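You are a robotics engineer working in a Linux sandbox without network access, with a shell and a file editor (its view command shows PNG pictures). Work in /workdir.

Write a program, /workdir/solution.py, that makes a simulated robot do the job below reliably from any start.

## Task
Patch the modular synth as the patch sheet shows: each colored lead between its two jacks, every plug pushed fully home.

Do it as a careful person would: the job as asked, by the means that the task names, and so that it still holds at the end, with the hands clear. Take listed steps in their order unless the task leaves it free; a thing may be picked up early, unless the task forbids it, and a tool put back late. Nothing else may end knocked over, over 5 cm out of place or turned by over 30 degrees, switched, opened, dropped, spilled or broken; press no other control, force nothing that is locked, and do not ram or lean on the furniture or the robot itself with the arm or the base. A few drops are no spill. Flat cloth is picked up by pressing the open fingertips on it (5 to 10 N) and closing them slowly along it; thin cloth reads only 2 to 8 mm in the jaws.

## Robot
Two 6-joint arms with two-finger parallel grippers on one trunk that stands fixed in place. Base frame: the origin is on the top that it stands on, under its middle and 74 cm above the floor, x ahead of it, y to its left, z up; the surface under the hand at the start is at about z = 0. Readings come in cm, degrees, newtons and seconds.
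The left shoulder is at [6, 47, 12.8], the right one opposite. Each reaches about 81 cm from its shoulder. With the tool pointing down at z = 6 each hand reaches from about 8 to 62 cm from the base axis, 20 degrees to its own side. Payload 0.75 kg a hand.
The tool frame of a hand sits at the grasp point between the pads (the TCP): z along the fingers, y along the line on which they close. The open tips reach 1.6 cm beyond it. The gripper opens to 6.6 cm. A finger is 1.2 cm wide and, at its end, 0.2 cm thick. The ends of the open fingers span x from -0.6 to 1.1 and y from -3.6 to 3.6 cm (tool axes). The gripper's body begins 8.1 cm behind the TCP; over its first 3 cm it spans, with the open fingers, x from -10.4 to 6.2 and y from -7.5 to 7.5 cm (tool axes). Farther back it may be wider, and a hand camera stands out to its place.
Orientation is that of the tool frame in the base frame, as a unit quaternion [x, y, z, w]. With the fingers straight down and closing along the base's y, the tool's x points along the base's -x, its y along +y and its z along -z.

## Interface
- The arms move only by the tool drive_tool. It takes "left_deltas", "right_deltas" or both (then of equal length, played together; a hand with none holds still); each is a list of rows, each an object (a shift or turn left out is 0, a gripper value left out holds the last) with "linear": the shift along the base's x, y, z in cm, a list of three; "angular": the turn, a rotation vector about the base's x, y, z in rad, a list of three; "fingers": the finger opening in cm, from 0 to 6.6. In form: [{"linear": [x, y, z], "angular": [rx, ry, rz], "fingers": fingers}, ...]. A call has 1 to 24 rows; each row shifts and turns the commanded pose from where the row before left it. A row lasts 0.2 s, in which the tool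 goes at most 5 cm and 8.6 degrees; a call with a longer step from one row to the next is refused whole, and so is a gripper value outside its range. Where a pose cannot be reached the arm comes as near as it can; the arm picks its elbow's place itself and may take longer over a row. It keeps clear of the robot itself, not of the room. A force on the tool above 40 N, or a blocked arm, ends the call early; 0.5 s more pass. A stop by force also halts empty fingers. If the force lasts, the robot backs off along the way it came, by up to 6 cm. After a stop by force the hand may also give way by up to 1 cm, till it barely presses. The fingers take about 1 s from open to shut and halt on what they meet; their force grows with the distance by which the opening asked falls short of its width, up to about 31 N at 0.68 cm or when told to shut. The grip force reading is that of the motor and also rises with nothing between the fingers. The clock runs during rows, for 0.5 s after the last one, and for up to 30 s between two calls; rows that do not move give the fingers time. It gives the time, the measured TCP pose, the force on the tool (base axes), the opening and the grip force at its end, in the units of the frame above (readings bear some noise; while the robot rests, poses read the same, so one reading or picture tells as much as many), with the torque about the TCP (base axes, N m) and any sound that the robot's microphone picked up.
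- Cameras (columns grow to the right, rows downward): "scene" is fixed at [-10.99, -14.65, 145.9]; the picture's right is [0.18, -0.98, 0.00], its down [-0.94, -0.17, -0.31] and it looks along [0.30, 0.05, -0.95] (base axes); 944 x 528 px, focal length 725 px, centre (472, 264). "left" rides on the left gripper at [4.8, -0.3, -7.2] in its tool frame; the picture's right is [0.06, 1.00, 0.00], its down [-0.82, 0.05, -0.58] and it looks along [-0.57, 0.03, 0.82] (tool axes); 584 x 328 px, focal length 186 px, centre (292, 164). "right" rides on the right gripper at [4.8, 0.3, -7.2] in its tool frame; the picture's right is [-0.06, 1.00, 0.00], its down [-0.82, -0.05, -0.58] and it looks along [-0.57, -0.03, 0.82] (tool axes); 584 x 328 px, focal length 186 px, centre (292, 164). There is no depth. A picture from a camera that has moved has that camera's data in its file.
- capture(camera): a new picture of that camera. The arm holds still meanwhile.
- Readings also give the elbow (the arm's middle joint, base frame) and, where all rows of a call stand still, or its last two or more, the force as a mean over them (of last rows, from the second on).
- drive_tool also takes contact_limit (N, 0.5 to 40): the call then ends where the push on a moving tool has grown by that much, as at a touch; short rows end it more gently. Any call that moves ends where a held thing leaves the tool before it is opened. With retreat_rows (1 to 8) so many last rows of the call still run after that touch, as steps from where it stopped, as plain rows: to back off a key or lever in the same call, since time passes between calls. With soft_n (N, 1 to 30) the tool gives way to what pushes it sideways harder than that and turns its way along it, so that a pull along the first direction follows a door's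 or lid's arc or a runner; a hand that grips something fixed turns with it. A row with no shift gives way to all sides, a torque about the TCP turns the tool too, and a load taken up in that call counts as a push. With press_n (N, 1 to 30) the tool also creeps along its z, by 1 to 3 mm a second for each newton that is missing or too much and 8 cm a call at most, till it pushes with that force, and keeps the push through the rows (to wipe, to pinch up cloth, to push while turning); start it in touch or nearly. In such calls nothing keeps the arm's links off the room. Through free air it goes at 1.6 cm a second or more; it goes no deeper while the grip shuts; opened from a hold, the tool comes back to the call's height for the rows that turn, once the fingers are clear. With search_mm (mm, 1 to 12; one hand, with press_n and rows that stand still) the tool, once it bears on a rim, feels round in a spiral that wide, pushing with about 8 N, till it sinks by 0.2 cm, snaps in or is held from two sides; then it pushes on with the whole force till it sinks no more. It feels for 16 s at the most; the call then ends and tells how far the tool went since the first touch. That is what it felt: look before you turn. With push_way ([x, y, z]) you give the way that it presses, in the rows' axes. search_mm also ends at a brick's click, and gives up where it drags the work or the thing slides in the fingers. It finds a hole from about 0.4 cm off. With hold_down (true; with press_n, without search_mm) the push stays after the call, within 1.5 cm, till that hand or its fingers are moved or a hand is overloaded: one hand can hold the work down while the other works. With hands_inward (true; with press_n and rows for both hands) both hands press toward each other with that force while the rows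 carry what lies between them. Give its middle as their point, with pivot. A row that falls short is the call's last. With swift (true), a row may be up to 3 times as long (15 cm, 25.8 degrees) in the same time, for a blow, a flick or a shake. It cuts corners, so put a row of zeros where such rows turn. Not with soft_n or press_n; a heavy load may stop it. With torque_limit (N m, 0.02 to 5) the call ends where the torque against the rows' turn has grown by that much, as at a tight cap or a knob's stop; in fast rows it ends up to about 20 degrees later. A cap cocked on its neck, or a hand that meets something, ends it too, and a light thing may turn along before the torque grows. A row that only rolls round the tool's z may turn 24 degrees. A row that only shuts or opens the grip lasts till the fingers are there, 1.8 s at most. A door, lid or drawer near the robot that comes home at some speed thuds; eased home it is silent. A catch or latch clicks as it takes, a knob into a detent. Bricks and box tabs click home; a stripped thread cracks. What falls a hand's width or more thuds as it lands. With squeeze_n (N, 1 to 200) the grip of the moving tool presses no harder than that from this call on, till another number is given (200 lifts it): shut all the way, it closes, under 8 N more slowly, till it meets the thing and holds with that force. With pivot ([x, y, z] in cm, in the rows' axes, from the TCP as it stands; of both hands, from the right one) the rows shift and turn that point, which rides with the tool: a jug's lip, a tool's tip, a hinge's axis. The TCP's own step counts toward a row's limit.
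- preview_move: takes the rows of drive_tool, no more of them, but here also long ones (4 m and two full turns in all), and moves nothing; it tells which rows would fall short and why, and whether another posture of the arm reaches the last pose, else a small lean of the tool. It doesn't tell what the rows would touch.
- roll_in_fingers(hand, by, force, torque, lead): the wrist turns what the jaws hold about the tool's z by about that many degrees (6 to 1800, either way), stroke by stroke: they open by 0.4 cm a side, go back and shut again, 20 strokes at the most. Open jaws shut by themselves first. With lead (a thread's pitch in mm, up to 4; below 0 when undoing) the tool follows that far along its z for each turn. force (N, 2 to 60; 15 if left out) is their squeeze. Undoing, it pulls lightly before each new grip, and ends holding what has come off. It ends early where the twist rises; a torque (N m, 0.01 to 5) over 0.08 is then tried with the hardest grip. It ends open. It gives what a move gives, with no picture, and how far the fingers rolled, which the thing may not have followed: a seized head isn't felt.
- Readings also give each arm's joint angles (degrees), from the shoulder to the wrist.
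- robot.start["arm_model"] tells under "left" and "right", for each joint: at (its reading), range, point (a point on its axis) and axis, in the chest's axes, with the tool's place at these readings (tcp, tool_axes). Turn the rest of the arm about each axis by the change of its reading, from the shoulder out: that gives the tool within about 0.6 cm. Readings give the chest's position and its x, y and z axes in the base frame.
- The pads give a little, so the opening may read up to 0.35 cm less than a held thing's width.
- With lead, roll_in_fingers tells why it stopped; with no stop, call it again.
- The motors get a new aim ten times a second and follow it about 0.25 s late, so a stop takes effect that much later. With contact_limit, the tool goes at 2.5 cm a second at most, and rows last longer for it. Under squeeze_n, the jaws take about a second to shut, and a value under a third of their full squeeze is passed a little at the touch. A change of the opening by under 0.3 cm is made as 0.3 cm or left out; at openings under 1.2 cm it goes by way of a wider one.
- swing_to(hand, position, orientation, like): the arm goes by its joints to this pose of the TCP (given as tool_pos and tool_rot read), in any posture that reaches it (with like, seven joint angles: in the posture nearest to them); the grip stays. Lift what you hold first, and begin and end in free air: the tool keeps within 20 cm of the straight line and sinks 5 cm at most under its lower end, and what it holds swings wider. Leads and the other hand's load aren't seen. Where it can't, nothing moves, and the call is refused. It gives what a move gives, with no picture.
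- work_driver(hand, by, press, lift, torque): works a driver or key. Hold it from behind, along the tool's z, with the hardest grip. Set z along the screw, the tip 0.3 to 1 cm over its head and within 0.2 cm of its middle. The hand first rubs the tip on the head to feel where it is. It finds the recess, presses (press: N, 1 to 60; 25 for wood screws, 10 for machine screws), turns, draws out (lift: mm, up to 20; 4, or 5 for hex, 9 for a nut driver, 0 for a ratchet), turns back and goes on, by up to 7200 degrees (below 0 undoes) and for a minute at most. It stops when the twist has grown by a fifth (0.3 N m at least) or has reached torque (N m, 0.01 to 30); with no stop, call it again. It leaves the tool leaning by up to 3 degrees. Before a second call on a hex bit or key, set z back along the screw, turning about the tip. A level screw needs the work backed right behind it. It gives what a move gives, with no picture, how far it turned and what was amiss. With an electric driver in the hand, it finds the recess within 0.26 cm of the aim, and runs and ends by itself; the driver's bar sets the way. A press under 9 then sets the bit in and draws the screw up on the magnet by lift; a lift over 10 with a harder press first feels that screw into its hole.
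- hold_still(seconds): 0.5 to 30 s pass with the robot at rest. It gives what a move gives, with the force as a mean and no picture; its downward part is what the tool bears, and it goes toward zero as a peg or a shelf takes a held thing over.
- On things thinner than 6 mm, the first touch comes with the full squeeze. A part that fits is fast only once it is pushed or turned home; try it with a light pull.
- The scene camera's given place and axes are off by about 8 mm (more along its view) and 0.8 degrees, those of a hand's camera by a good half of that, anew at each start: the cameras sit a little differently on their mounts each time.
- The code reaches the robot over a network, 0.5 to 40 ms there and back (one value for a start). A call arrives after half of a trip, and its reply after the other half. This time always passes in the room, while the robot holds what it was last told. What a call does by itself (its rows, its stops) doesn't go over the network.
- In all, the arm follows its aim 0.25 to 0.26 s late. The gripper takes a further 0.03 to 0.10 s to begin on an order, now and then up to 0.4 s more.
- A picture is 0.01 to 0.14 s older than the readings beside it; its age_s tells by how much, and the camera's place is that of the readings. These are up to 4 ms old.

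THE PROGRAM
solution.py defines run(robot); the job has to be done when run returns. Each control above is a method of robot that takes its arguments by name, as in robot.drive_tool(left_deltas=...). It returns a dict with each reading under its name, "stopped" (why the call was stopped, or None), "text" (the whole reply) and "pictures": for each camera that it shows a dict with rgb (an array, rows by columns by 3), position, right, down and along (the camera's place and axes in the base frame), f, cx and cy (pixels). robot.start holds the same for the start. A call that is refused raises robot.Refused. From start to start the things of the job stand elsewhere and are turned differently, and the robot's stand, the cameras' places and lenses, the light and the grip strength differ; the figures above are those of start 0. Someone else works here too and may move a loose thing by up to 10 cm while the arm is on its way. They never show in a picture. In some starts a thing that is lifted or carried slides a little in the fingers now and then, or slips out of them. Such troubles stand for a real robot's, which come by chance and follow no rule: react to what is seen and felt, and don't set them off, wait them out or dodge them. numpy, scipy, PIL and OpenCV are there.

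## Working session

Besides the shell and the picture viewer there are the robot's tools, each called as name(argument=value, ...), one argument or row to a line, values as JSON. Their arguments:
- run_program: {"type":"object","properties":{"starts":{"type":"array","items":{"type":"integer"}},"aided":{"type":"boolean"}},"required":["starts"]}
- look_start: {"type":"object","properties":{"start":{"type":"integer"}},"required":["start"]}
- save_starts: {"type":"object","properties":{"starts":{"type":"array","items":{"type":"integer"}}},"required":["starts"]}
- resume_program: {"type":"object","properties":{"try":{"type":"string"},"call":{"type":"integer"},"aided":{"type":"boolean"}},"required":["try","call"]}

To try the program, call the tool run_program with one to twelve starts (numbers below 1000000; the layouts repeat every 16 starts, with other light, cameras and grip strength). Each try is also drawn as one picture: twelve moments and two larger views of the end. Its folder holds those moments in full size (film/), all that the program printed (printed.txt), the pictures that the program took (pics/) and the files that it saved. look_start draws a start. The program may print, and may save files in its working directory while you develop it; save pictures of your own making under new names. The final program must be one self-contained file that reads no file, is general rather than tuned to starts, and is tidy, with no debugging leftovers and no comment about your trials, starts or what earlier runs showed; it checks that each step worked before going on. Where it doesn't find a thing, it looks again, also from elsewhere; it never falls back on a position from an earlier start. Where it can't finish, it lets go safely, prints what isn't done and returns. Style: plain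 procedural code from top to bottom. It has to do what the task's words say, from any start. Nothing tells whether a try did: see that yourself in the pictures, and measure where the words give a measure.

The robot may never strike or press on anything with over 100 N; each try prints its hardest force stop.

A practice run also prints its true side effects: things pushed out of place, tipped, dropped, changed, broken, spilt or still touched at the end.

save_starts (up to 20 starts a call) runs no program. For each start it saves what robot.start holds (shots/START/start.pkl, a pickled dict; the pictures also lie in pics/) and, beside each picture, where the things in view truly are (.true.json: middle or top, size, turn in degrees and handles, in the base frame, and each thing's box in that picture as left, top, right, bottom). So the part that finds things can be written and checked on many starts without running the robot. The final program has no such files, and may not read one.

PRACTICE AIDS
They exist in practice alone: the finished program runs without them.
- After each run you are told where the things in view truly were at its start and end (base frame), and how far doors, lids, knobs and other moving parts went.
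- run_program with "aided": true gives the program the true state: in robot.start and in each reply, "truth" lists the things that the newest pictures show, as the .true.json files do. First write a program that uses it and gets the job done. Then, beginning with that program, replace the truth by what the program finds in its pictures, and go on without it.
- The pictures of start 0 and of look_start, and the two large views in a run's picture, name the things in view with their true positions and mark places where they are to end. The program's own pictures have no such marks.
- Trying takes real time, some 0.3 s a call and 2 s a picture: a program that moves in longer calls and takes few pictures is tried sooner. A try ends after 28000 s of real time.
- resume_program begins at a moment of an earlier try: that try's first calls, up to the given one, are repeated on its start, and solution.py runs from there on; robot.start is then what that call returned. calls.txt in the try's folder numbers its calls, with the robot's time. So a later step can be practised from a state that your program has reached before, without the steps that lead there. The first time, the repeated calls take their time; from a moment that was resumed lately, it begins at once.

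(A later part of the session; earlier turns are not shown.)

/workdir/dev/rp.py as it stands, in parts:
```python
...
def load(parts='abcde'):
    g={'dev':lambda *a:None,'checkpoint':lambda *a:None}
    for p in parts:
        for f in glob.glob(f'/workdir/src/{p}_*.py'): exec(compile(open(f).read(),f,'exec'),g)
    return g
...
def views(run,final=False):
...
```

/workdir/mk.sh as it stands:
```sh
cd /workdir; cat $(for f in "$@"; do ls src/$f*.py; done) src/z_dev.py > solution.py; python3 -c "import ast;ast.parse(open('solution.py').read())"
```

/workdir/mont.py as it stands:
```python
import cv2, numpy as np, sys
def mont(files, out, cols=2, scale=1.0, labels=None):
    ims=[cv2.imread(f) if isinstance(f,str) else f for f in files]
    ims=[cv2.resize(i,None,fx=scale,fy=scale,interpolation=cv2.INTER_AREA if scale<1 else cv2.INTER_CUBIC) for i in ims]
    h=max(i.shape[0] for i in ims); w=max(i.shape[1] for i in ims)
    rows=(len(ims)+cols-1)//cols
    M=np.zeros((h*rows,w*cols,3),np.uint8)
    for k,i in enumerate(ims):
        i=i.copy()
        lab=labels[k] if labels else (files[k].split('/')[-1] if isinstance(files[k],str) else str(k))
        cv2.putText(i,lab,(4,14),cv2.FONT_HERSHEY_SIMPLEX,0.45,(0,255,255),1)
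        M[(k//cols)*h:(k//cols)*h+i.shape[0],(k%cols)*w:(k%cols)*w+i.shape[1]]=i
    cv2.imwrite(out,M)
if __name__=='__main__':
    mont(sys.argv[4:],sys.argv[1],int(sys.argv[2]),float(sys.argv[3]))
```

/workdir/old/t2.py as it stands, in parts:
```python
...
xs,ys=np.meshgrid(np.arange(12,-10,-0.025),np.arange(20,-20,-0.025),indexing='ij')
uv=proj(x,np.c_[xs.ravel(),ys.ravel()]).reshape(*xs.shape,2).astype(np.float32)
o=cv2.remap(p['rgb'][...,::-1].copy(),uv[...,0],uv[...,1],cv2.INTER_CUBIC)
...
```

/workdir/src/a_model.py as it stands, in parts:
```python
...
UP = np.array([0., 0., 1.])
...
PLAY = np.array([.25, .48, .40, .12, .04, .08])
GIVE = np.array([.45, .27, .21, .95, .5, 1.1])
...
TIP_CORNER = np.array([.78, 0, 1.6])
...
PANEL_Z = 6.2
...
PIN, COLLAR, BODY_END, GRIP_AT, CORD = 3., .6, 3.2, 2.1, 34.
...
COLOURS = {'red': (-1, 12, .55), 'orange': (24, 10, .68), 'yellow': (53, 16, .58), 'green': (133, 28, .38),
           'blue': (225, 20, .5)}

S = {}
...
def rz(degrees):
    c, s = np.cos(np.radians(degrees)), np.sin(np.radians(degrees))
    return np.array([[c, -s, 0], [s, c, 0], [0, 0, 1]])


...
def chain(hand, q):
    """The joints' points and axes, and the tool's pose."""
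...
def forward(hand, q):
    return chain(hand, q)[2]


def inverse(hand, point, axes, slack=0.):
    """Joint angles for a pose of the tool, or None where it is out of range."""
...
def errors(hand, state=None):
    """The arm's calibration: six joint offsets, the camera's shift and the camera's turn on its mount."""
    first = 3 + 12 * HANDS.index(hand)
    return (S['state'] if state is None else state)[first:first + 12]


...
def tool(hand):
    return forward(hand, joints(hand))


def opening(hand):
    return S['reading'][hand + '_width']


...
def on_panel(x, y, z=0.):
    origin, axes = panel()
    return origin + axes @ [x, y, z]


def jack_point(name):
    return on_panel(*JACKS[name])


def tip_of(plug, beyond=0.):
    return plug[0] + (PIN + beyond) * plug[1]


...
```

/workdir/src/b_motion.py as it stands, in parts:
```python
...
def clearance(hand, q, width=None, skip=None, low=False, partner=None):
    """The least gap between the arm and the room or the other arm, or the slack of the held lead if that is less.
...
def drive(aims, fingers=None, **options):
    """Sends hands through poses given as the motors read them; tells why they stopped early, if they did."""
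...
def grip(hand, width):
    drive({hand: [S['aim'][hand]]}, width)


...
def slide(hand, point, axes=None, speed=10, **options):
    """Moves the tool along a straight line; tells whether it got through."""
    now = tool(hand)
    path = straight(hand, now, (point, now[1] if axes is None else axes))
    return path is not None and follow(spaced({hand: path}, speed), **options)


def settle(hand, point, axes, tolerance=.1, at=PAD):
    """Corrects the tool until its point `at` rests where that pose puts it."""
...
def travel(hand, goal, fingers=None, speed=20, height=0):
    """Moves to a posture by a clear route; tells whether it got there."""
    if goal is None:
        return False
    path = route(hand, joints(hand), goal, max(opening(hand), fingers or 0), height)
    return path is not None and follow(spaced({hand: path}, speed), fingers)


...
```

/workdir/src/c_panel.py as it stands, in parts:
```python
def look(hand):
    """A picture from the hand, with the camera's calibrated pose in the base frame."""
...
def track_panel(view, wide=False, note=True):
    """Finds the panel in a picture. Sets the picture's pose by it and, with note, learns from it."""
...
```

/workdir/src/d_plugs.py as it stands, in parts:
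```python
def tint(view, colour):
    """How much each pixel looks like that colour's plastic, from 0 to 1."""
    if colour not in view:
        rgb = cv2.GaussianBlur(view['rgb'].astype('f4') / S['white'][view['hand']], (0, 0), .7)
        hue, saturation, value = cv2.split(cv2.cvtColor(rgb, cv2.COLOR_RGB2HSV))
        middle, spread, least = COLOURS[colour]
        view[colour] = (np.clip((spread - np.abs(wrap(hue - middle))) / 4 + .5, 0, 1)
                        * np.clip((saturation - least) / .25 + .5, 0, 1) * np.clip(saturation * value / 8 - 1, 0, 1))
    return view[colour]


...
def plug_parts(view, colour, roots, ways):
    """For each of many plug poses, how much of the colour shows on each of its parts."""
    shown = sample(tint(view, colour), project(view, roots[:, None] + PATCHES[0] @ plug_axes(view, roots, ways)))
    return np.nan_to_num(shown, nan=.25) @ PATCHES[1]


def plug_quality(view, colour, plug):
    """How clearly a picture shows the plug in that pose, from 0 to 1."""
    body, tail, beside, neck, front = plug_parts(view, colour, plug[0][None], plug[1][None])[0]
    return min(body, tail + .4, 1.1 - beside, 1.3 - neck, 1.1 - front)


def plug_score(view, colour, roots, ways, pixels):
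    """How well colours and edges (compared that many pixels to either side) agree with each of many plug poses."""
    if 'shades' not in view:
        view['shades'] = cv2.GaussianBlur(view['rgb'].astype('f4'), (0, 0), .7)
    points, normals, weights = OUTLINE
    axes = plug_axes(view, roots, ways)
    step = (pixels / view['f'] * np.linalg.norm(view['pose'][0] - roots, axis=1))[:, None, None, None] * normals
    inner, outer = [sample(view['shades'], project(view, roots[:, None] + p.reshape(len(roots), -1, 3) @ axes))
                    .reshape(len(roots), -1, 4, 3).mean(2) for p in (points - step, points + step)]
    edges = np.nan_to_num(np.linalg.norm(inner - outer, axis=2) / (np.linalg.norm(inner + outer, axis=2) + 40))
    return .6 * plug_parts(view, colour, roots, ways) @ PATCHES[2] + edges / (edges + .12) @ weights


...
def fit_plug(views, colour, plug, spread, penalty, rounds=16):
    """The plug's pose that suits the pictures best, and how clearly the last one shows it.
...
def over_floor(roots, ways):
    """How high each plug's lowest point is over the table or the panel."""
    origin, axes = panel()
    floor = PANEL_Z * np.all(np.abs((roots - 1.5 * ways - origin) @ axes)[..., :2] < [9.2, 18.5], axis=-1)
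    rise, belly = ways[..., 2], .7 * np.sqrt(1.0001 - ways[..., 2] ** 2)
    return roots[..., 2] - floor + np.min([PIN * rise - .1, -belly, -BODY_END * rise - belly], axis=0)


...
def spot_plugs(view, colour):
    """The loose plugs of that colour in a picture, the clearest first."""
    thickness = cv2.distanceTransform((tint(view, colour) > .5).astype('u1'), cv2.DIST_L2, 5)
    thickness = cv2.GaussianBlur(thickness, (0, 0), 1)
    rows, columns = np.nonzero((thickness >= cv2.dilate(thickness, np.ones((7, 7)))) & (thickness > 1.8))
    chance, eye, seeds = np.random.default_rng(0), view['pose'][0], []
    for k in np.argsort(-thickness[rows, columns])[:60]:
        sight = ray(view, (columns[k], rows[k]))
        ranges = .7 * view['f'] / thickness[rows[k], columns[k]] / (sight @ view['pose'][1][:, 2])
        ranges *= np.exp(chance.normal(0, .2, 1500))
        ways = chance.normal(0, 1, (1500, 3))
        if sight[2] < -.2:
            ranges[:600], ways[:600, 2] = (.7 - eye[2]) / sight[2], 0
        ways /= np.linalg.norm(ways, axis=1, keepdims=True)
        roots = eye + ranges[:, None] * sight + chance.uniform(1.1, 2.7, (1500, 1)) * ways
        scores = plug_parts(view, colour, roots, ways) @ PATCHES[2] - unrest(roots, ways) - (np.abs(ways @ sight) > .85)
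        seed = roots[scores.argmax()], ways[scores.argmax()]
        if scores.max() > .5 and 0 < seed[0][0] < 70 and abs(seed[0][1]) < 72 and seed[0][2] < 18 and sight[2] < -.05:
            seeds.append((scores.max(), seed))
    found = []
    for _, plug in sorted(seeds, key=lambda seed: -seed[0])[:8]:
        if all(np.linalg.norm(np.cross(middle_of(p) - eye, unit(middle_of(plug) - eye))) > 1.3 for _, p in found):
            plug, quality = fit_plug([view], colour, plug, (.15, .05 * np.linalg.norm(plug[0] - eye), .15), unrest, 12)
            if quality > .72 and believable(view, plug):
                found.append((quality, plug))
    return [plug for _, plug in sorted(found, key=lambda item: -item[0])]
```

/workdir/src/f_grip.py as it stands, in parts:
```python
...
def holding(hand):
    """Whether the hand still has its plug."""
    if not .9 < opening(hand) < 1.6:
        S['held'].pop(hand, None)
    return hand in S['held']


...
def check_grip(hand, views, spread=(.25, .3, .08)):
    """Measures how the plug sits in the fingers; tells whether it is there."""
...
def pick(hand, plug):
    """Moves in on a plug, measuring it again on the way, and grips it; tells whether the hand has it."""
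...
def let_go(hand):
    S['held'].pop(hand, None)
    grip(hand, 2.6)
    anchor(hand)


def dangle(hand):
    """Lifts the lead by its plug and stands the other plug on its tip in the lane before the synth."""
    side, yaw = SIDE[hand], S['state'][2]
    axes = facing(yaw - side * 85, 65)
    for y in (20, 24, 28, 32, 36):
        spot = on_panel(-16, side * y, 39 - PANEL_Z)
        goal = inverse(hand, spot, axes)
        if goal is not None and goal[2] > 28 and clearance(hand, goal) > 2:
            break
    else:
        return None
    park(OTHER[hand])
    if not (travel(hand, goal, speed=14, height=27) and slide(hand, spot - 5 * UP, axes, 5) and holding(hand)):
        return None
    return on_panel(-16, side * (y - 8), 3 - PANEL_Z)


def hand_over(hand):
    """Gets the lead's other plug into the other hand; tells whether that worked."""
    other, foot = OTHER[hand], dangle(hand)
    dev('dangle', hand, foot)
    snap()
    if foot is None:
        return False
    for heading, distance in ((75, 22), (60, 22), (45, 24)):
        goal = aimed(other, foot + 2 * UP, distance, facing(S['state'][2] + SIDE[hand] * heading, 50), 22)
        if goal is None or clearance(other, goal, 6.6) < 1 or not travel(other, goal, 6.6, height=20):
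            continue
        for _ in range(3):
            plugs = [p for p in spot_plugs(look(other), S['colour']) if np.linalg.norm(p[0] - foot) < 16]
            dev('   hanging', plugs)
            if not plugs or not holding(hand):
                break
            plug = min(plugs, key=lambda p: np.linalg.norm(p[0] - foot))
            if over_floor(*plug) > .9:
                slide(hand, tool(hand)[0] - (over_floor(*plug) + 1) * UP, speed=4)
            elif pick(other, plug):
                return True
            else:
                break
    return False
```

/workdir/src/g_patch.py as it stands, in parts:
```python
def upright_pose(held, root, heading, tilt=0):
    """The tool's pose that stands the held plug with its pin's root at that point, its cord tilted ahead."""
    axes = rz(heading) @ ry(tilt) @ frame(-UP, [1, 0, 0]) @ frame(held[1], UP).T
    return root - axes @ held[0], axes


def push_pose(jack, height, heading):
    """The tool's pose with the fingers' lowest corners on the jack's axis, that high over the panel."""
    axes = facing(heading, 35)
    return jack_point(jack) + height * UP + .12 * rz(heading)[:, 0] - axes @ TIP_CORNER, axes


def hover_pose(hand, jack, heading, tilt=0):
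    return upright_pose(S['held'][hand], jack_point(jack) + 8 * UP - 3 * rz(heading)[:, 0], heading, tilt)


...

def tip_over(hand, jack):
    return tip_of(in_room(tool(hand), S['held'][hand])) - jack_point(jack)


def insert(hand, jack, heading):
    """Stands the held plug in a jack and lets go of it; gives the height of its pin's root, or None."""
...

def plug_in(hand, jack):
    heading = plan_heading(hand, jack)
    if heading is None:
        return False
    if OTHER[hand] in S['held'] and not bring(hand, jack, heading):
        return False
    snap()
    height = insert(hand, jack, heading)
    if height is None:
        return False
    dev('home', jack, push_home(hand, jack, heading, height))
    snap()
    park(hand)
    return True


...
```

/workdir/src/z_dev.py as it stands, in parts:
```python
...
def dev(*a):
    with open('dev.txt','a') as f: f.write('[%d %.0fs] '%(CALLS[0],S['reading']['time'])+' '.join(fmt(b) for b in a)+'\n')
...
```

View /workdir/v/m.png

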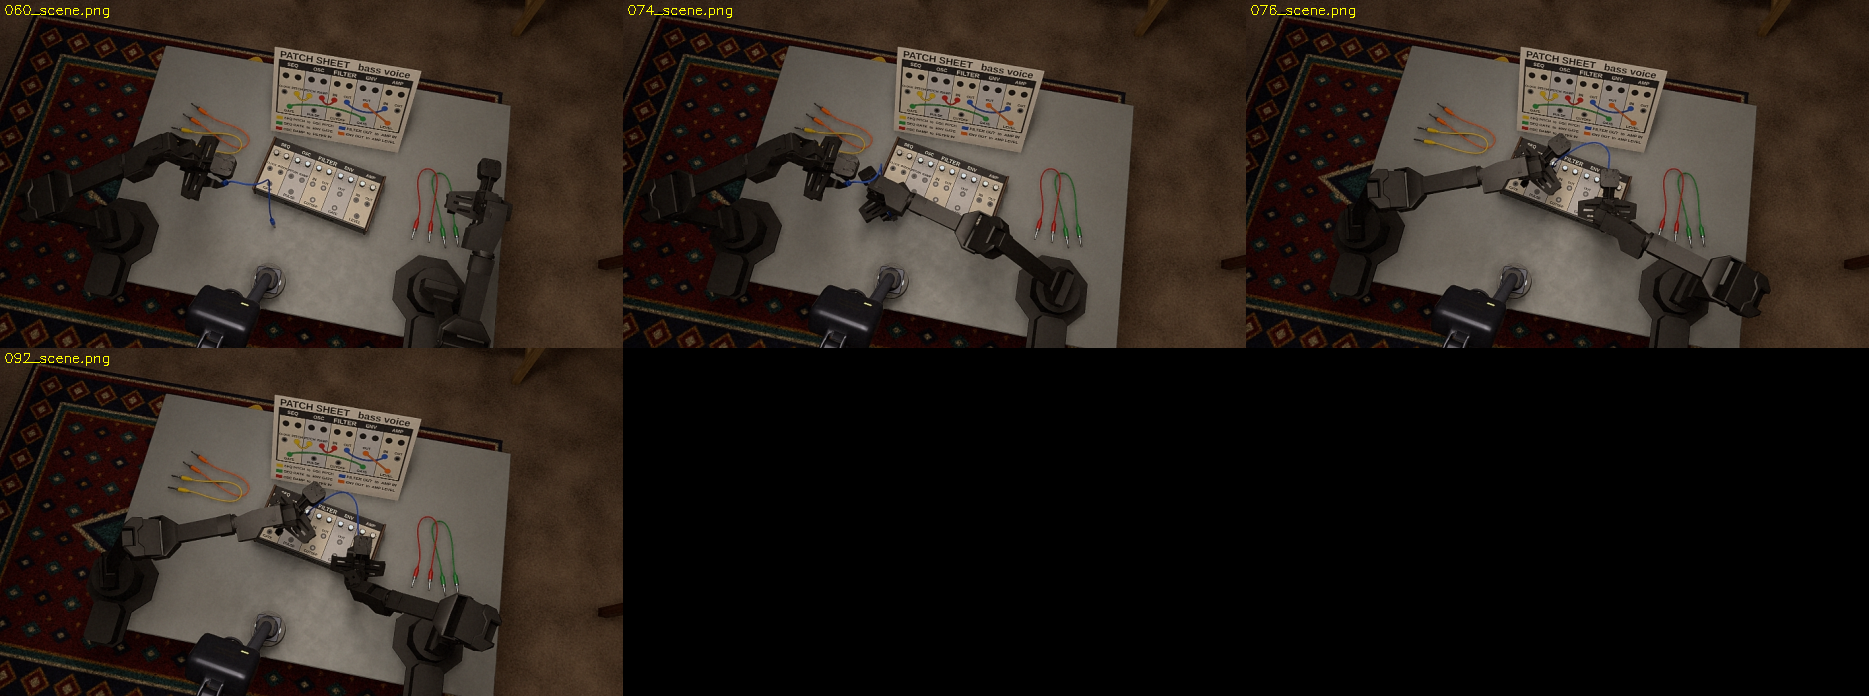

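View /workdir/v/m2.png

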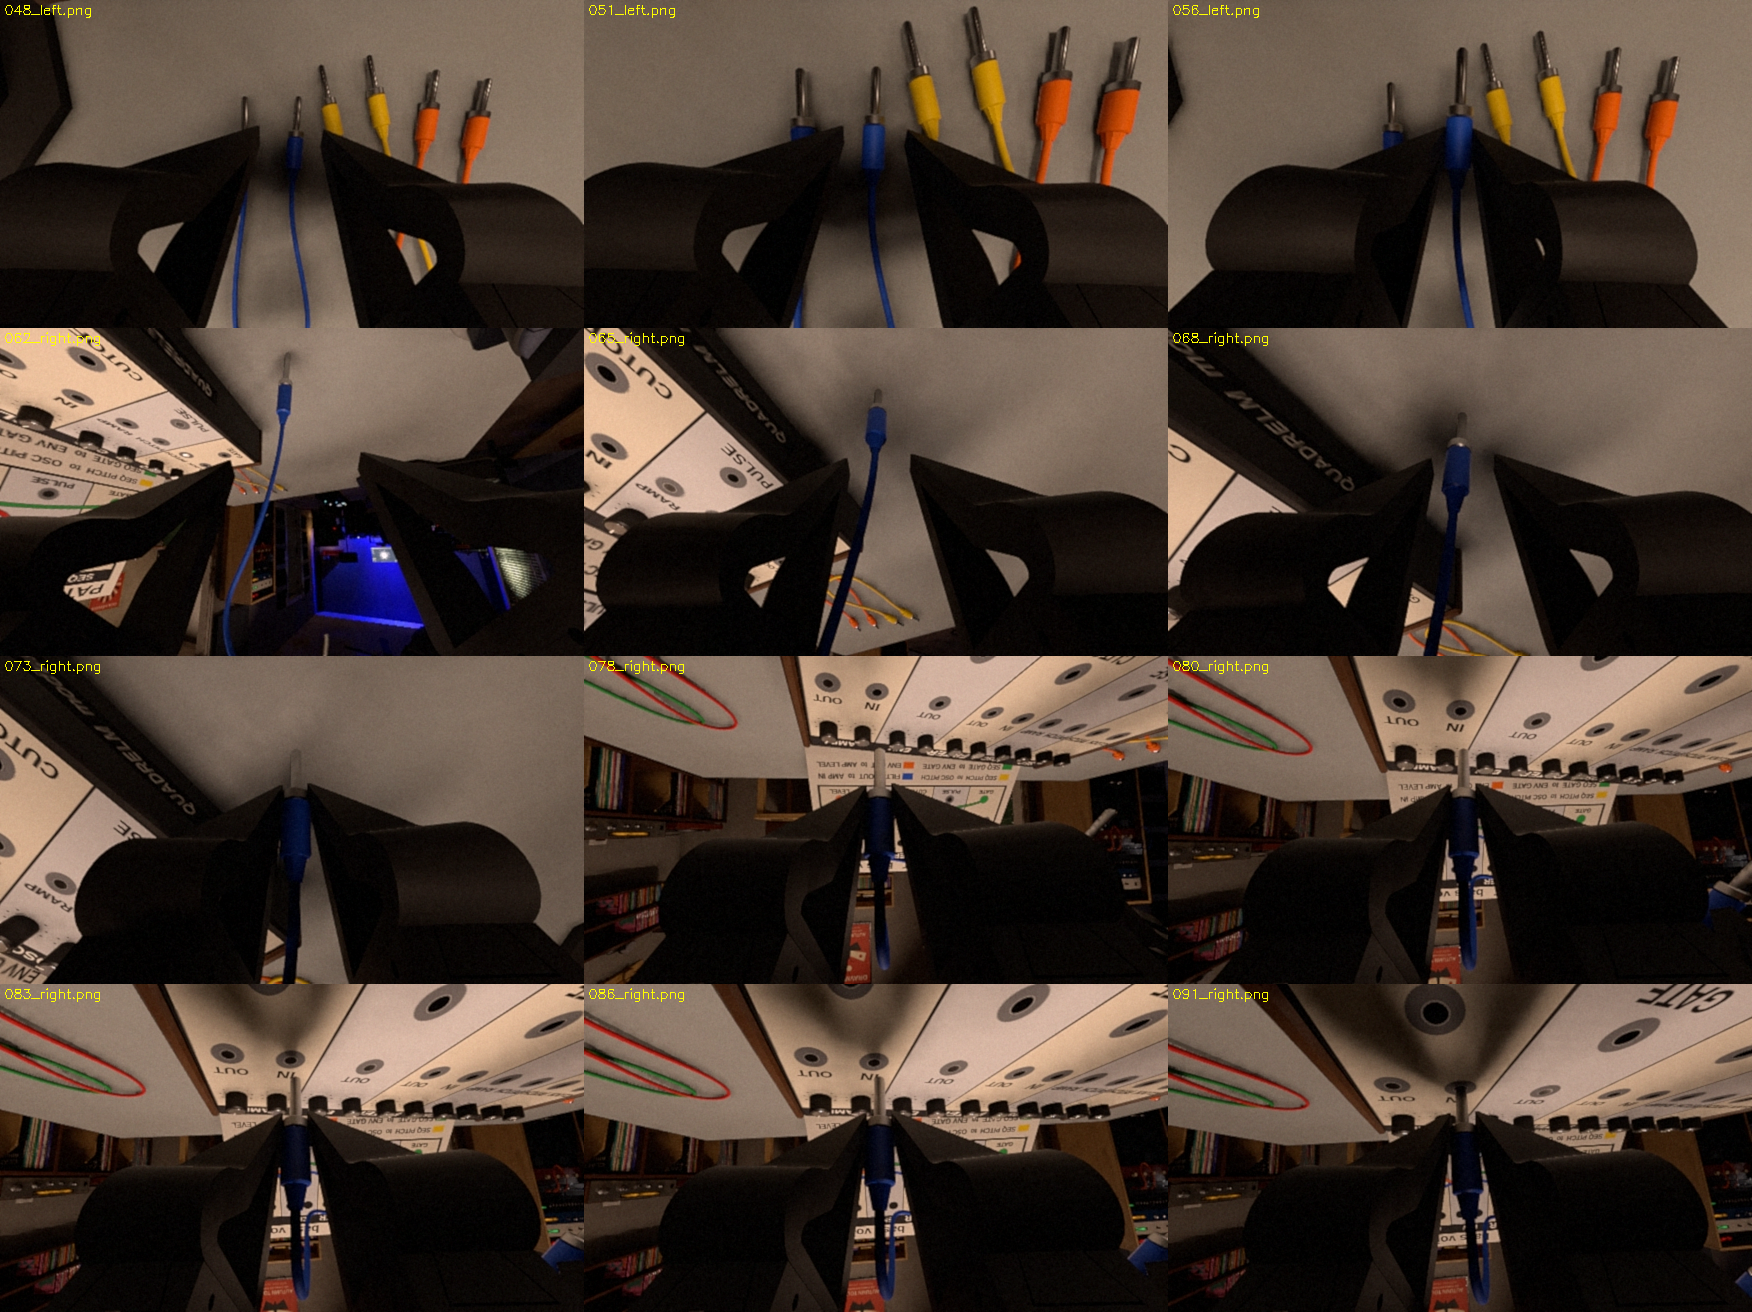

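```bash
cd /workdir && cat > t17.py <<'E'
from dev.rp import *
ims=[]
for v in list(views('016_start0'))[-8:]:
    rgb = cv2.GaussianBlur(v['rgb'].astype('f4') / S['white'][v['hand']], (0, 0), .7)
    print(v['call'],[ (rgb[y-2:y+3,x-2:x+3].mean((0,1)).round(0).tolist(), rgb[y-2:y+3,x-2:x+3].std((0,1)).mean().round(1)) for x,y in ((295,155),(295,175),(295,195),(315,175),(275,175),(200,230))])
    im=(255*(v['rgb'][60:260,240:350,::-1]/255.)**.45).astype('u1')
    ims+= [im,np.dstack([(tint(v,'blue')[60:260,240:350]*255).astype('u1')]*3)]
mont(ims,'v/m.png',8,2)
E
python3 t17.py | sed 's/np.float32//g'
```

```text
53 [([90.0, 92.0, 95.0], (1.4)), ([89.0, 91.0, 93.0], (2.1)), ([100.0, 104.0, 105.0], (1.6)), ([99.0, 101.0, 104.0], (1.0)), ([29.0, 28.0, 29.0], (7.3)), ([35.0, 34.0, 35.0], (26.8))]
56 [([10.0, 20.0, 60.0], (3.7)), ([55.0, 56.0, 63.0], (21.4)), ([70.0, 71.0, 73.0], (1.8)), ([68.0, 68.0, 70.0], (1.5)), ([69.0, 71.0, 74.0], (2.9)), ([40.0, 39.0, 41.0], (38.6))]
60 [([4.0, 15.0, 54.0], (2.6)), ([5.0, 16.0, 55.0], (2.2)), ([6.0, 17.0, 57.0], (1.5)), ([17.0, 18.0, 18.0], (17.3)), ([2.0, 1.0, 2.0], (0.9)), ([7.0, 5.0, 3.0], (1.5))]
65 [([9.0, 13.0, 38.0], (0.9)), ([9.0, 12.0, 35.0], (1.4)), ([4.0, 6.0, 24.0], (2.4)), ([53.0, 51.0, 48.0], (49.8)), ([3.0, 3.0, 3.0], (1.8)), ([7.0, 5.0, 4.0], (3.7))]
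67 [([10.0, 14.0, 35.0], (1.3)), ([9.0, 11.0, 26.0], (2.0)), ([7.0, 12.0, 39.0], (6.8)), ([44.0, 44.0, 46.0], (44.8)), ([2.0, 1.0, 2.0], (1.2)), ([6.0, 5.0, 4.0], (2.4))]
69 [([11.0, 13.0, 36.0], (1.8)), ([10.0, 13.0, 31.0], (2.2)), ([10.0, 16.0, 44.0], (8.0)), ([48.0, 48.0, 49.0], (47.8)), ([3.0, 2.0, 2.0], (1.7)), ([6.0, 5.0, 3.0], (3.2))]
72 [([10.0, 13.0, 35.0], (1.6)), ([10.0, 12.0, 32.0], (2.1)), ([12.0, 18.0, 49.0], (8.0)), ([49.0, 49.0, 51.0], (46.7)), ([2.0, 2.0, 2.0], (1.2)), ([6.0, 5.0, 4.0], (3.0))]
76 [([3.0, 6.0, 24.0], (1.7)), ([3.0, 5.0, 22.0], (0.7)), ([3.0, 5.0, 19.0], (0.9)), ([27.0, 27.0, 28.0], (27.6)), ([3.0, 2.0, 2.0], (1.5)), ([4.0, 3.0, 2.0], (1.1))]
```

View /workdir/v/m.png

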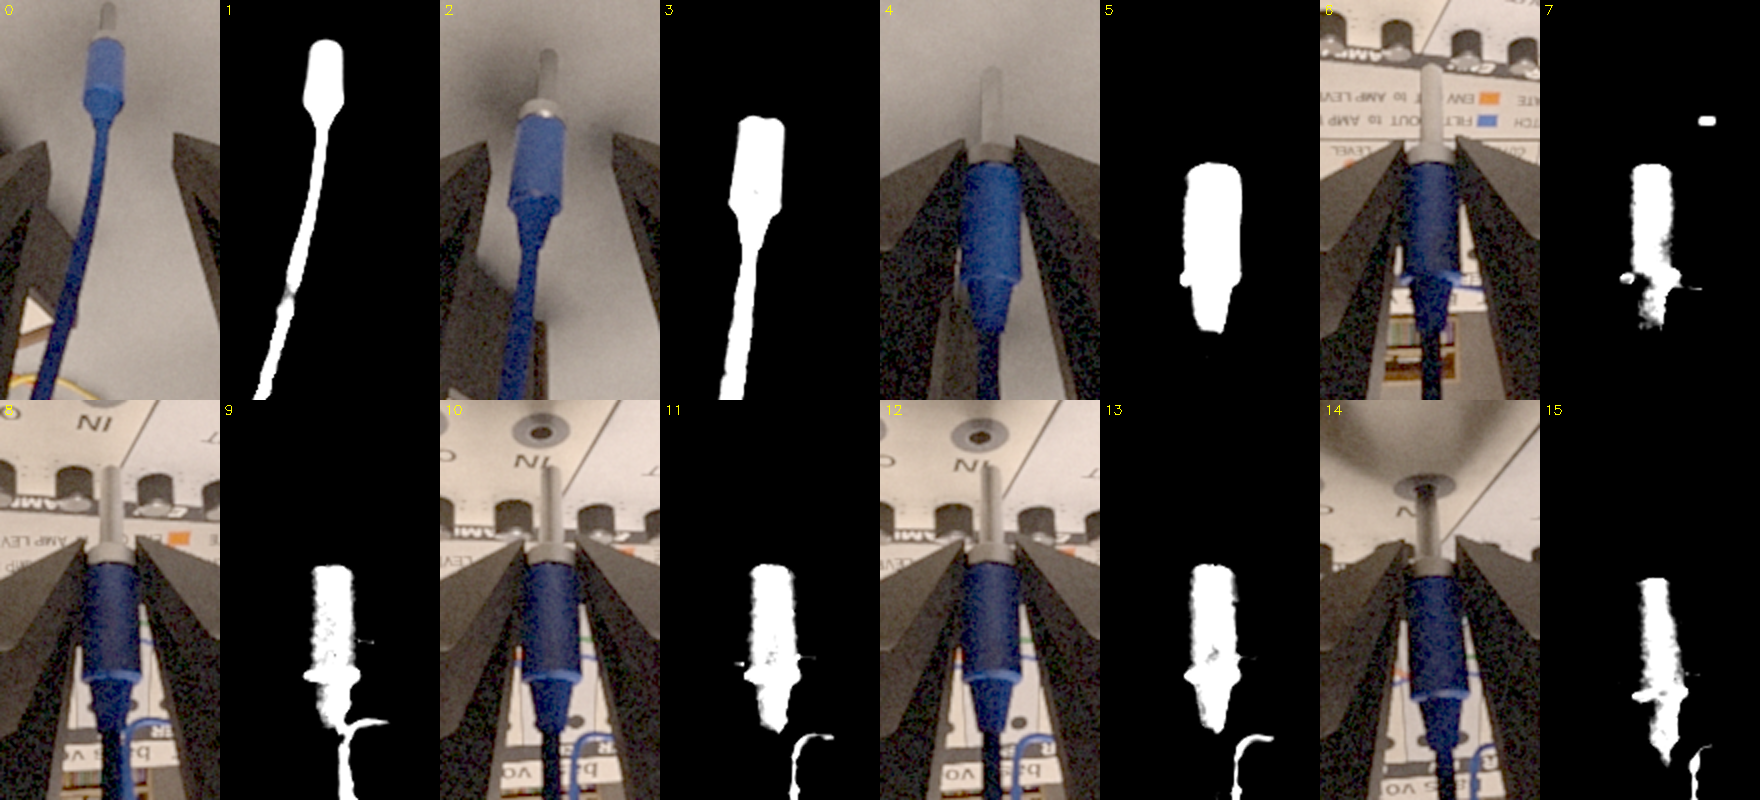

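```bash
cd /workdir && python3 - <<'E'
p='/workdir/src/d_plugs.py'; s=open(p).read()
s=s.replace("np.clip(saturation * value / 8 - 1, 0, 1)","np.clip(saturation * value / 5 - .8, 0, 1)")
a=s.index("def plug_quality"); b=s.index("def plug_score")
s=s[:a]+'''def plug_quality(view, colour, plug, strict=False):
    """How clearly a picture shows the plug in that pose, from 0 to 1; with strict, also its outline and cord."""
    body, tail, beside, neck, front = plug_parts(view, colour, plug[0][None], plug[1][None])[0]
    return min(body, 1.1 - front, *((tail + .4, 1.1 - beside, 1.3 - neck) if strict else (1.6 - beside,)))


'''+s[b:]
s=s.replace("""            plug, quality = fit_plug([view], colour, plug, (.15, .05 * np.linalg.norm(plug[0] - eye), .15), unrest, 12)
""","""            plug = fit_plug([view], colour, plug, (.15, .05 * np.linalg.norm(plug[0] - eye), .15), unrest, 12)[0]
            quality = plug_quality(view, colour, plug, strict=True)
""")
open(p,'w').write(s)
p='/workdir/src/a_model.py'; s=open(p).read()
s=s.replace("'blue': (225, 20, .5)","'blue': (228, 25, .45)")
open(p,'w').write(s)
p='/workdir/src/f_grip.py'; s=open(p).read()
a=s.index("        for _ in range(3):\n            plugs"); 
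s=s[:a]+'''        for _ in range(6):
            plugs = [p for p in spot_plugs(look(other), S['colour']) if np.linalg.norm(p[0] - foot) < 16]
            if not plugs or not holding(hand):
                break
            plug = min(plugs, key=lambda p: np.linalg.norm(p[0] - foot))
            gap = over_floor(*plug)
            dev('   hanging', plug, gap, tool(hand)[0])
            if gap > 1.2:
                slide(hand, tool(hand)[0] - (gap + .3) * UP, speed=3)
            elif plug[1][2] > -.92:
                slide(hand, tool(hand)[0] + min(7 * (1 + plug[1][2]) + .6, 3) * UP, speed=3)
            elif pick(other, plug):
                return True
            else:
                break
    return False
'''
s=s.replace("""    if not (travel(hand, goal, speed=14, height=27) and slide(hand, spot - 5 * UP, axes, 5) and holding(hand)):
        return None
""","""    if not (travel(hand, goal, speed=14, height=27) and slide(hand, spot - 6 * UP, axes, 5)
            and slide(hand, spot - 3.5 * UP, axes, 3) and holding(hand)):
        return None
""")
open(p,'w').write(s)
E
sh mk.sh a_ b_ c_ d_ e_ f_ g_ x4
```

```text
(no output)
```

resume_program(
  try="016_start0",
  call=34,
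  aided=true,
)

```text
start 0: the program ran to its end; ended at 204 s after 107 calls; force stops 0; side effects: modular blue lead b is still touched; picture: runs/017_start0/film.png
truly, at the start (base frame, cm): yellow patch lead middle [40.0, 25.9, 0.8]; yellow plug middle [38.0, 38.7, 0.7], turned -180.0 degrees; yellow plug middle [42.1, 38.7, 0.7], turned 179.0 degrees; green patch lead middle [35.7, -48.3, 0.4]; green plug middle [23.8, -53.6, 0.7], turned -75.0 degrees; green plug middle [22.7, -49.7, 0.7], turned -74.0 degrees; red patch lead middle [36.3, -43.0, 0.6]; red plug middle [23.4, -45.4, 0.7], turned -90.0 degrees; red plug middle [23.4, -40.6, 0.7], turned -99.0 degrees; blue patch lead middle [29.9, 24.5, 0.6]; blue plug middle [30.5, 37.5, 0.7], turned 168.0 degrees; blue plug middle [34.7, 36.6, 0.7], turned 164.0 degrees; orange patch lead middle [43.9, 23.8, 0.5]; orange plug middle [46.5, 36.6, 0.7], turned 158.0 degrees; orange plug middle [50.5, 35.0, 0.7], turned 155.0 degrees; modular synth middle [31.3, -9.3, 3.8], turned -100.0 degrees
truly, at the end (base frame, cm): yellow patch lead middle [40.0, 25.9, 0.8]; yellow plug middle [38.0, 38.7, 0.7], turned -180.0 degrees; yellow plug middle [42.1, 38.7, 0.7], turned 179.0 degrees; green patch lead middle [35.7, -48.3, 0.4]; green plug middle [23.8, -53.6, 0.7], turned -75.0 degrees; green plug middle [22.7, -49.7, 0.7], turned -74.0 degrees; red patch lead middle [36.3, -43.0, 0.6]; red plug middle [23.4, -45.4, 0.7], turned -90.0 degrees; red plug middle [23.4, -40.6, 0.7], turned -99.0 degrees; blue patch lead middle [35.7, -17.8, 13.2]; blue plug middle [28.0, -21.2, 6.4], turned -23.0 degrees; blue plug middle [27.0, -10.0, 11.7], turned -79.0 degrees; orange patch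 lead middle [43.9, 23.8, 0.5]; orange plug middle [46.5, 36.6, 0.7], turned 158.0 degrees; orange plug middle [50.5, 35.0, 0.7], turned 155.0 degrees; modular synth middle [31.3, -9.3, 3.8], turned -100.0 degrees
truly, parts that move: yellow mailer tuck flap turns from 90 (shut) to 0 (open) degrees: -0 at the start, -0 to -0 on the way, -0 at the end
```

```bash
cd /workdir && cat > sh.sh <<'E'
# usage: sh sh.sh run kind(first letters: scene|t) from to [cols scale]
python3 - "$@" <<'P'
import sys,glob,os,pickle
sys.path.insert(0,'/workdir')
from mont import mont
run,kind,a,b=sys.argv[1:5]
d=glob.glob(f'/workdir/runs/{run}*')[0]
L=pickle.load(open(d+'/log.pkl','rb'))
files=[f for f in sorted(glob.glob(d+'/pics/*.png'),key=lambda f:int(os.path.basename(f).split('_')[0])) if '/000_' not in f][-len(L):]
sel=[(f,'%d %s'%(e['call'],e['cam'])) for e,f in zip(L,files) if int(a)<=e['call']<=int(b) and (e['cam']=='scene')==(kind=='scene')]
import cv2
ims=[cv2.imread(f) for f,_ in sel]
ims=[(255*(i/255.)**.75).astype('u1') for i in ims]
if kind=='scene': ims=[i[40:500,170:790] for i in ims]
mont(ims,'/workdir/v/%s.png'%('s' if kind=='scene' else 'm'),int(sys.argv[5]) if len(sys.argv)>5 else 3,float(sys.argv[6]) if len(sys.argv)>6 else 1.,[l for _,l in sel])
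P
E
cat runs/017_start0/dev.txt | cut -c1-200; sh sh.sh 017 t 75 200 4 .8;  sh sh.sh 017 scene 0 200 3 .9
```

```text
[34 48s] resumed 0.03
[34 48s] == checkpoint blue
[37 53s] search blue left [38. 38.  0.] ((3.45 left [34.45 37.02  0.62]))
[37 53s] pick left ([34.45 37.02  0.62] [ 0.24  0.97 -0.01]) (0.00 35 [0. 0. 1.])
[39 59s]    far ([34.58 36.98  0.53] [ 0.26  0.97 -0.  ]) 1.00
[41 60s]    near ([34.58 36.99  0.47] [0.25 0.97 0.01]) 1.00
[43 64s]    gripped 1.24
[45 65s]    in hand left [-0.24  0.01  1.12] 33.40 0.00 1.00 1.24
[48 74s] dangle left [17.78  5.43  3.  ]
[51 78s]    hanging ([16.53  6.87  0.7 ] [-0.58 -0.8  -0.13]) 0.01 [19.22 13.21 35.36]
[53 81s]    hanging ([17.91  7.2   2.57] [-0.2  -0.5  -0.84]) -0.06 [19.35 13.2  38.28]
[55 83s]    hanging ([19.92  9.84  3.05] [-0.11 -0.27 -0.96]) 0.08 [19.44 13.18 40.09]
[55 83s] pick right ([19.92  9.84  3.05] [-0.11 -0.27 -0.96]) (0.00 35 [-0.17 -0.98  0.  ])
[57 86s]    far ([18.55  7.53  5.06] [-0.01 -0.14 -0.99]) 1.00
[57 86s] pick right ([18.55  7.53  5.06] [-0.01 -0.14 -0.99]) (0.80 35 [-0.34 -0.94  0.  ])
[59 89s]    far ([18.72  7.78  4.9 ] [-0.05 -0.16 -0.99]) 1.00
[62 92s]    near ([18.58  7.39  5.09] [-0.04 -0.14 -0.99]) 1.00
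[64 95s]    gripped 1.19
[66 96s]    in hand right [0.2  0.01 1.07] 34.72 -0.01 1.00 1.19
[66 96s] == checkpoint both held
[67 96s] heading right AMP IN (0.00 5.61 2.51)
[68 98s] together 4.33 6.90 5.15
[72 104s]    in hand right [0.25 0.01 0.99] 35.68 -0.01 1.00 1.19
[74 106s]    track True
[74 106s]    in hand right [0.3  0.01 0.9 ] 36.64 -0.01 1.00 1.18
[76 108s]    track True
[81 112s]    tip 0.12 [ 0.16  0.17 -0.31] (-0.20 -0.20 8.40)
[82 112s]    >> ['the right tool went since the first touch: [0.45, -0.17, -1.05]', 'stopped in row 3 (right hand): it sank and bears again, or is held from two sides; the commanded pose is now the me
[83 126s]    in hand right [ 0.45  0.01 -0.17] 43.96 -0.03 1.00 0.91
[83 126s]    tip [ 0.33 -0.   -0.76] (-0.30 -1.50 -0.50)
[87 130s]    stands AMP IN [0.09 0.   2.12] [ 0.06 -0.01 -1.  ] 1.00
[89 132s]    push 4 [0.18 0.11 5.18] (-1.40 0.00 9.00) 0.43
[90 133s]    push 9 [ 0.04 -0.    4.56] (-1.00 1.20 10.00) 0.43
[91 134s]    push 13 [0.2  0.05 4.4 ] (-1.40 0.50 19.20) 0.43
[92 135s]    push 17 [0.19 0.01 4.27] (-0.90 -1.80 23.50) 0.43
[93 135s]    >> ['heard: snap']
[93 136s]    push 21 [ 0.03 -0.13  3.43] (0.50 1.40 17.50) 0.43
[97 140s]    stands AMP IN [0.05 0.   0.09] [ 0.04 -0.   -1.  ] 1.00
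[98 142s] home AMP IN True
[100 145s] heading left FILTER OUT (0.00 -24.41 2.17)
[103 148s]    in hand left [-0.3   0.01  1.31] 31.84 0.01 1.00 1.23
[105 150s]    track True
[105 150s]    in hand left [-0.35  0.    1.43] 30.42 -0.01 1.00 1.23
[107 151s]    track True
[111 155s]    tip 0.06 [ 0.1  -0.11 -0.5 ] (0.60 0.00 2.40)
[113 156s]    >> ['the left tool went since the first touch: [0.23, -0.13, -0.65]', 'stopped in row 3 (left hand): it sank and bears again, or is held from two sides; the commanded pose is now the mea
[114 162s]    in hand left [-0.43  0.01  1.42] 35.24 0.01 1.00 1.24
[114 162s]    tip [ 0.86 -0.39 -1.4 ] (1.10 1.60 -0.20)
[117 165s]    track True
[117 165s]    in hand left [-0.44  0.02  1.43] 38.20 0.03 1.00 1.24
[119 167s]    track True
[125 172s]    tip 0.14 [ 0.3  -0.31 -0.14] (-1.60 -0.10 5.70)
[126 172s]    >> ['the left tool went since the first touch: [0.63, -0.23, -0.66]', 'stopped in row 3 (left hand): it sank and bears again, or is held from two sides; the commanded pose is now the mea
[127 182s]    in hand left [-1.19  0.01  2.21] 29.44 -0.00 1.00 1.24
[127 182s]    tip [ 1.38 -0.78 -0.62] (0.00 -3.30 -0.90)
[130 186s]    track True
[130 186s]    in hand left [-0.98  0.01  2.11] 31.73 0.00 1.00 1.24
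[132 187s]    track True
[137 191s]    tip 0.11 [-0.26  0.16 -0.47] (-0.20 0.20 2.80)
[138 191s]    >> ['the left tool went since the first touch: [-0.53, 0.02, -0.85]', 'stopped in row 3 (left hand): it sank and bears again, or is held from two sides; the commanded pose is now the mea
[139 202s]    in hand left [-1.15 -0.19  2.09] 29.47 -0.08 0.71 1.24
[139 202s]    tip [-0.93 -0.56 -1.1 ] (0.60 2.50 -0.30)
```

View /workdir/v/m.png

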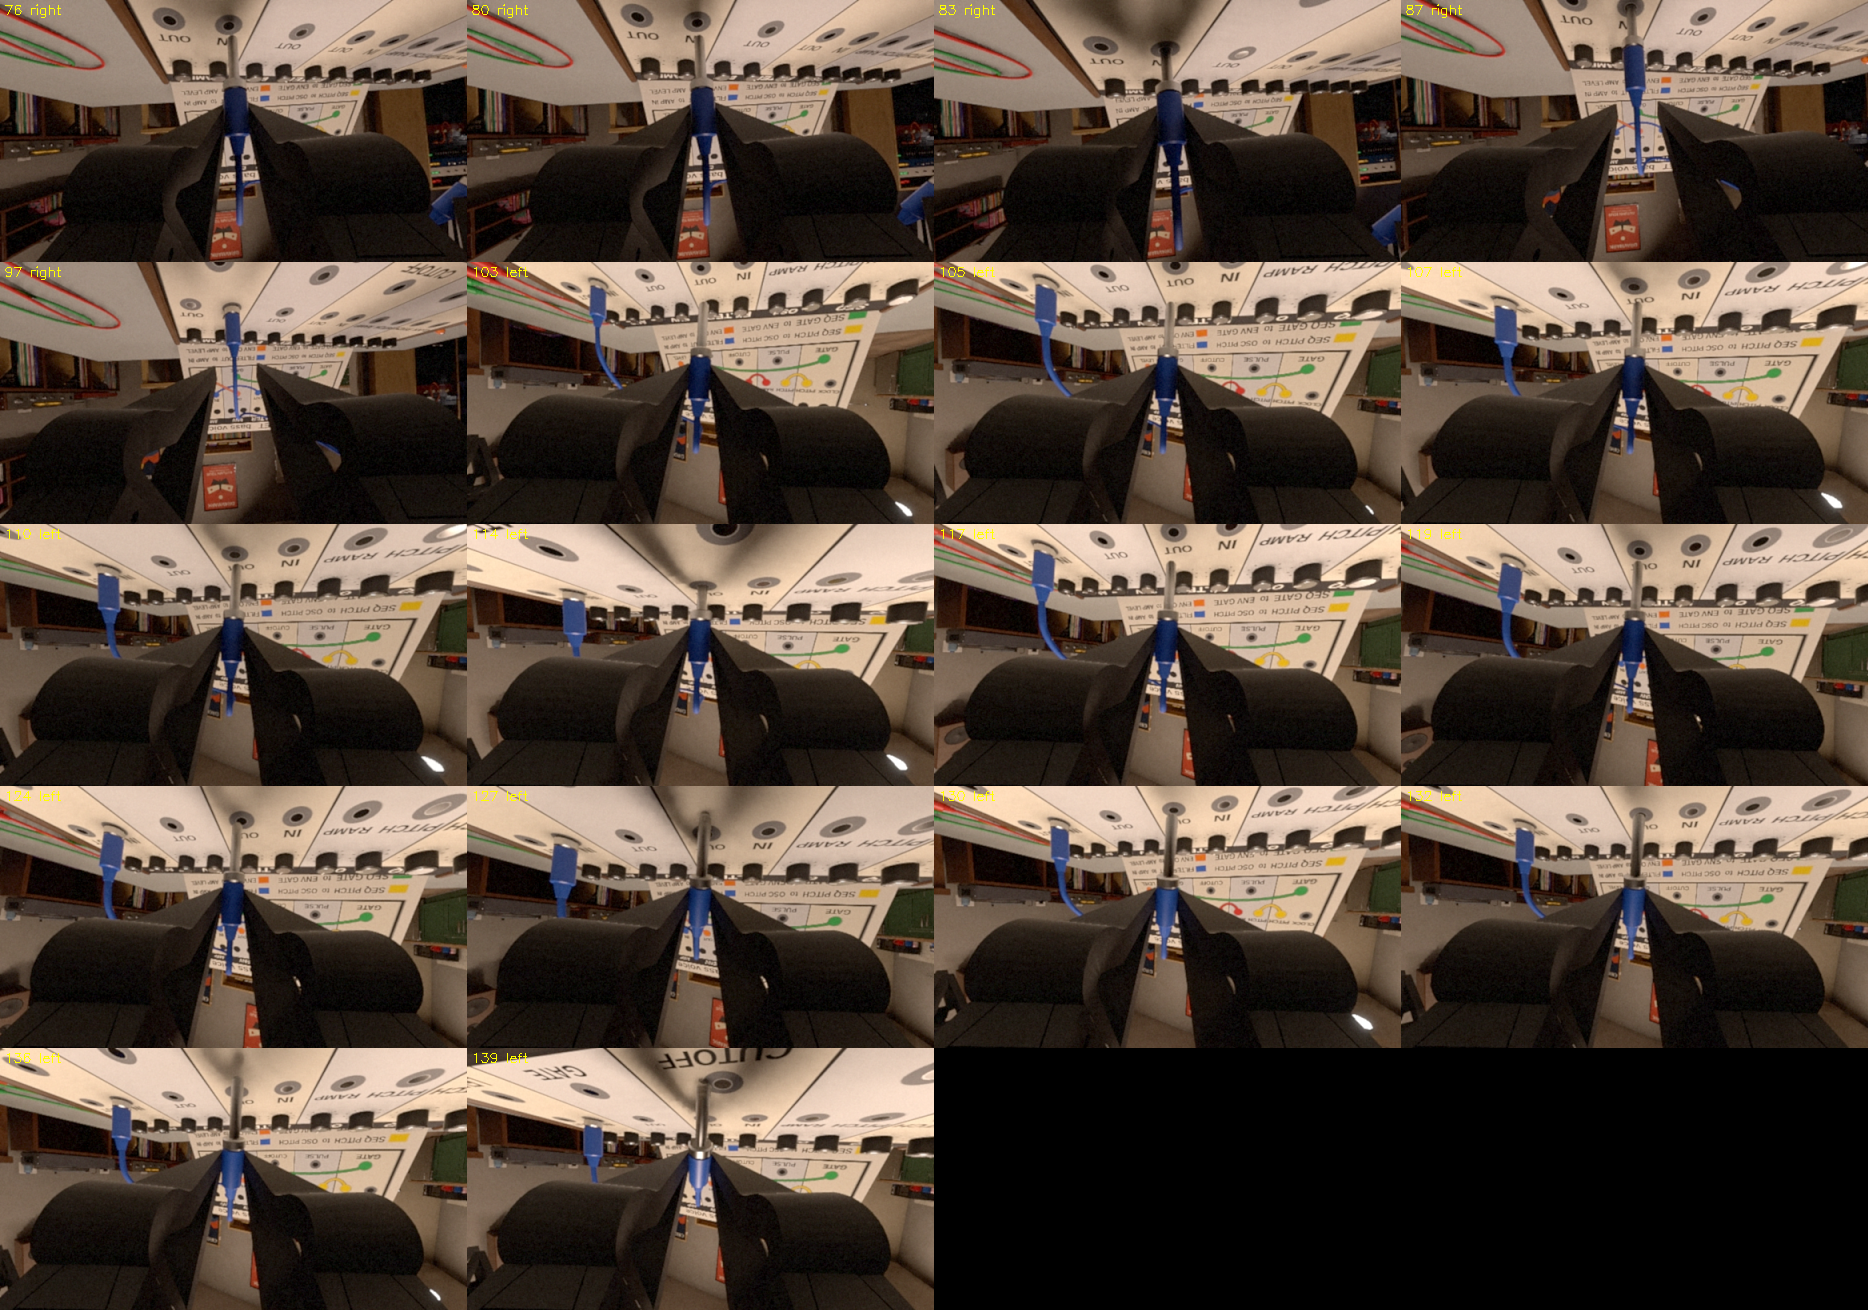

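```bash
cd /workdir && python3 - <<'E'
p='/workdir/src/g_patch.py'; s=open(p).read()
a=s.index("def tip_over("); b=s.index("def plug_in(")
s=s[:a]+'''def bear_down(hand, base, axes, at, forces, floor):
    """Pushes a point of the tool down toward `base`, step by step harder, till it is lower than floor over it."""
    def offset():
        point, now = tool(hand)
        return point + now @ at - base

    for force in forces:
        target = base + (offset()[2] - .45) * UP
        q = inverse(hand, target - axes @ at, axes, 2.5)
        if q is None:
            break
        points, turns, _ = chain(hand, q)
        torque = np.sum(np.cross(target - points, -force * UP) * turns, axis=1) / 100
        stopped = drive({hand: [forward(hand, q - errors(hand)[:6] + GIVE * torque + PLAY * np.sign(torque))] * 2})
        dev('   bear', force, offset(), S['reading'][hand + '_wrist_force'], opening(hand))
        if stopped or np.hypot(*offset()[:2]) > .8 or offset()[2] < floor:
            break
    return offset()[2]


def height_in(view, jack, colour, guess):
    """How high the root of the pin stands over its jack in that picture, or None if no plug shows there."""
    def stray(roots, ways):
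        entry = roots + ways * (roots[:, 2:] - PANEL_Z) - jack_point(jack)
        return .5 * np.sum(entry[:, :2] ** 2, axis=1) + 2 * np.sum(ways[:, :2] ** 2, axis=1)

    track_panel(view, note=False)
    plug, quality = fit_plug([view], colour, (jack_point(jack) + guess * UP, -UP), (.5, .2, .05), stray, 12)
    dev('   stands', jack, plug[0] - jack_point(jack), plug[1], quality)
    return plug[0][2] - PANEL_Z if quality > .6 else None


def insert(hand, jack, heading):
    """Stands the held plug in a jack and lets go of it; gives the height of its pin's root, or None."""
    if not travel(hand, inverse(hand, *hover_pose(hand, jack, heading)), speed=10, height=15):
        return None
    views = [look(hand)]
    if not check_grip(hand, views) or not track_panel(views[0]):
        dev('   no panel')
        return None
    for shift in ((0, 0), (.3, 0), (-.3, 0), (0, .25), (0, -.25), (.6, 0), (-.6, 0)):
        for height in (2., .6):
            base = jack_point(jack) + rz(heading)[:, :2] @ shift
            point, axes = upright_pose(S['held'][hand], base + (PIN + height) * UP, heading)
            q = inverse(hand, point, axes, 2.5)
            if q is None or clearance(hand, q, skip=jack) < 0 or not slide(hand, point, axes, 6):
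                return None
            views = views[-1:] + [look(hand)]
            track_panel(views[-1])
            if height > 1 and not check_grip(hand, views):
                return None
        base, tip = jack_point(jack) + rz(heading)[:, :2] @ shift, tip_of(S['held'][hand])
        miss = settle(hand, base + .5 * UP - axes @ tip, axes, .08, tip)
        dev('   over', shift, miss)
        look(hand)
        slide(hand, base - .6 * UP - axes @ tip, axes, 2)
        depth = -bear_down(hand, base, axes, tip, (1, 2, 3, 5, 7), -1.5)
        height = height_in(look(hand), jack, S['colour'], PIN - depth)
        if height is not None and height < PIN - .6:
            let_go(hand)
            S['standing'][jack] = S['colour']
            return height
        slide(hand, base + 1.5 * UP - axes @ tip, axes, 4)
        views = []
    return None


def push_home(hand, jack, heading, height):
    """Closes the fingers round the cord and pushes on the plug's shoulder; tells whether it is seen to be home."""
    colour, ahead = S['standing'][jack], rz(heading)[:, 0]
    point, axes = push_pose(jack, height + BODY_END + .6, heading)
    if not slide(hand, point, axes, 4):
        return False
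    settle(hand, point, axes, .1, TIP_CORNER)
    if height_in(look(hand), jack, colour, height) is not None:
        grip(hand, .5)
        level = bear_down(hand, jack_point(jack) + .12 * ahead, axes, TIP_CORNER, (1, 4, 9, 13, 17, 21, 25, 29, 33), BODY_END + .25)
        point, axes = push_pose(jack, max(level, BODY_END) + .8, heading)
        slide(hand, point, axes, 4)
        let_go(hand)
    slide(hand, point - 4 * ahead + 1.2 * UP, speed=6)
    height = height_in(look(hand), jack, colour, .3)
    slide(hand, tool(hand)[0] - 4 * ahead + 4 * UP)
    return height is not None and height < .3


'''+s[b:]
open(p,'w').write(s)
p='/workdir/src/f_grip.py'; s=open(p).read()
s=s.replace("""    if not (travel(hand, goal, speed=14, height=27) and slide(hand, spot - 6 * UP, axes, 5)
            and slide(hand, spot - 3.5 * UP, axes, 3) and holding(hand)):
        return None
    return on_panel(-16, side * (y - 8), 3 - PANEL_Z)
""","""    if not (travel(hand, goal, speed=14, height=27) and holding(hand)):
        return None
    return on_panel(-16, side * (y - 6), 3 - PANEL_Z)
""")
s=s.replace("39 - PANEL_Z","40 - PANEL_Z").replace("if gap > 1.2:","if gap > .8:").replace("(gap + .3) * UP","(gap + .5) * UP")
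open(p,'w').write(s)
E
sh mk.sh a_ b_ c_ d_ e_ f_ g_ x4
```

```text
(no output)
```

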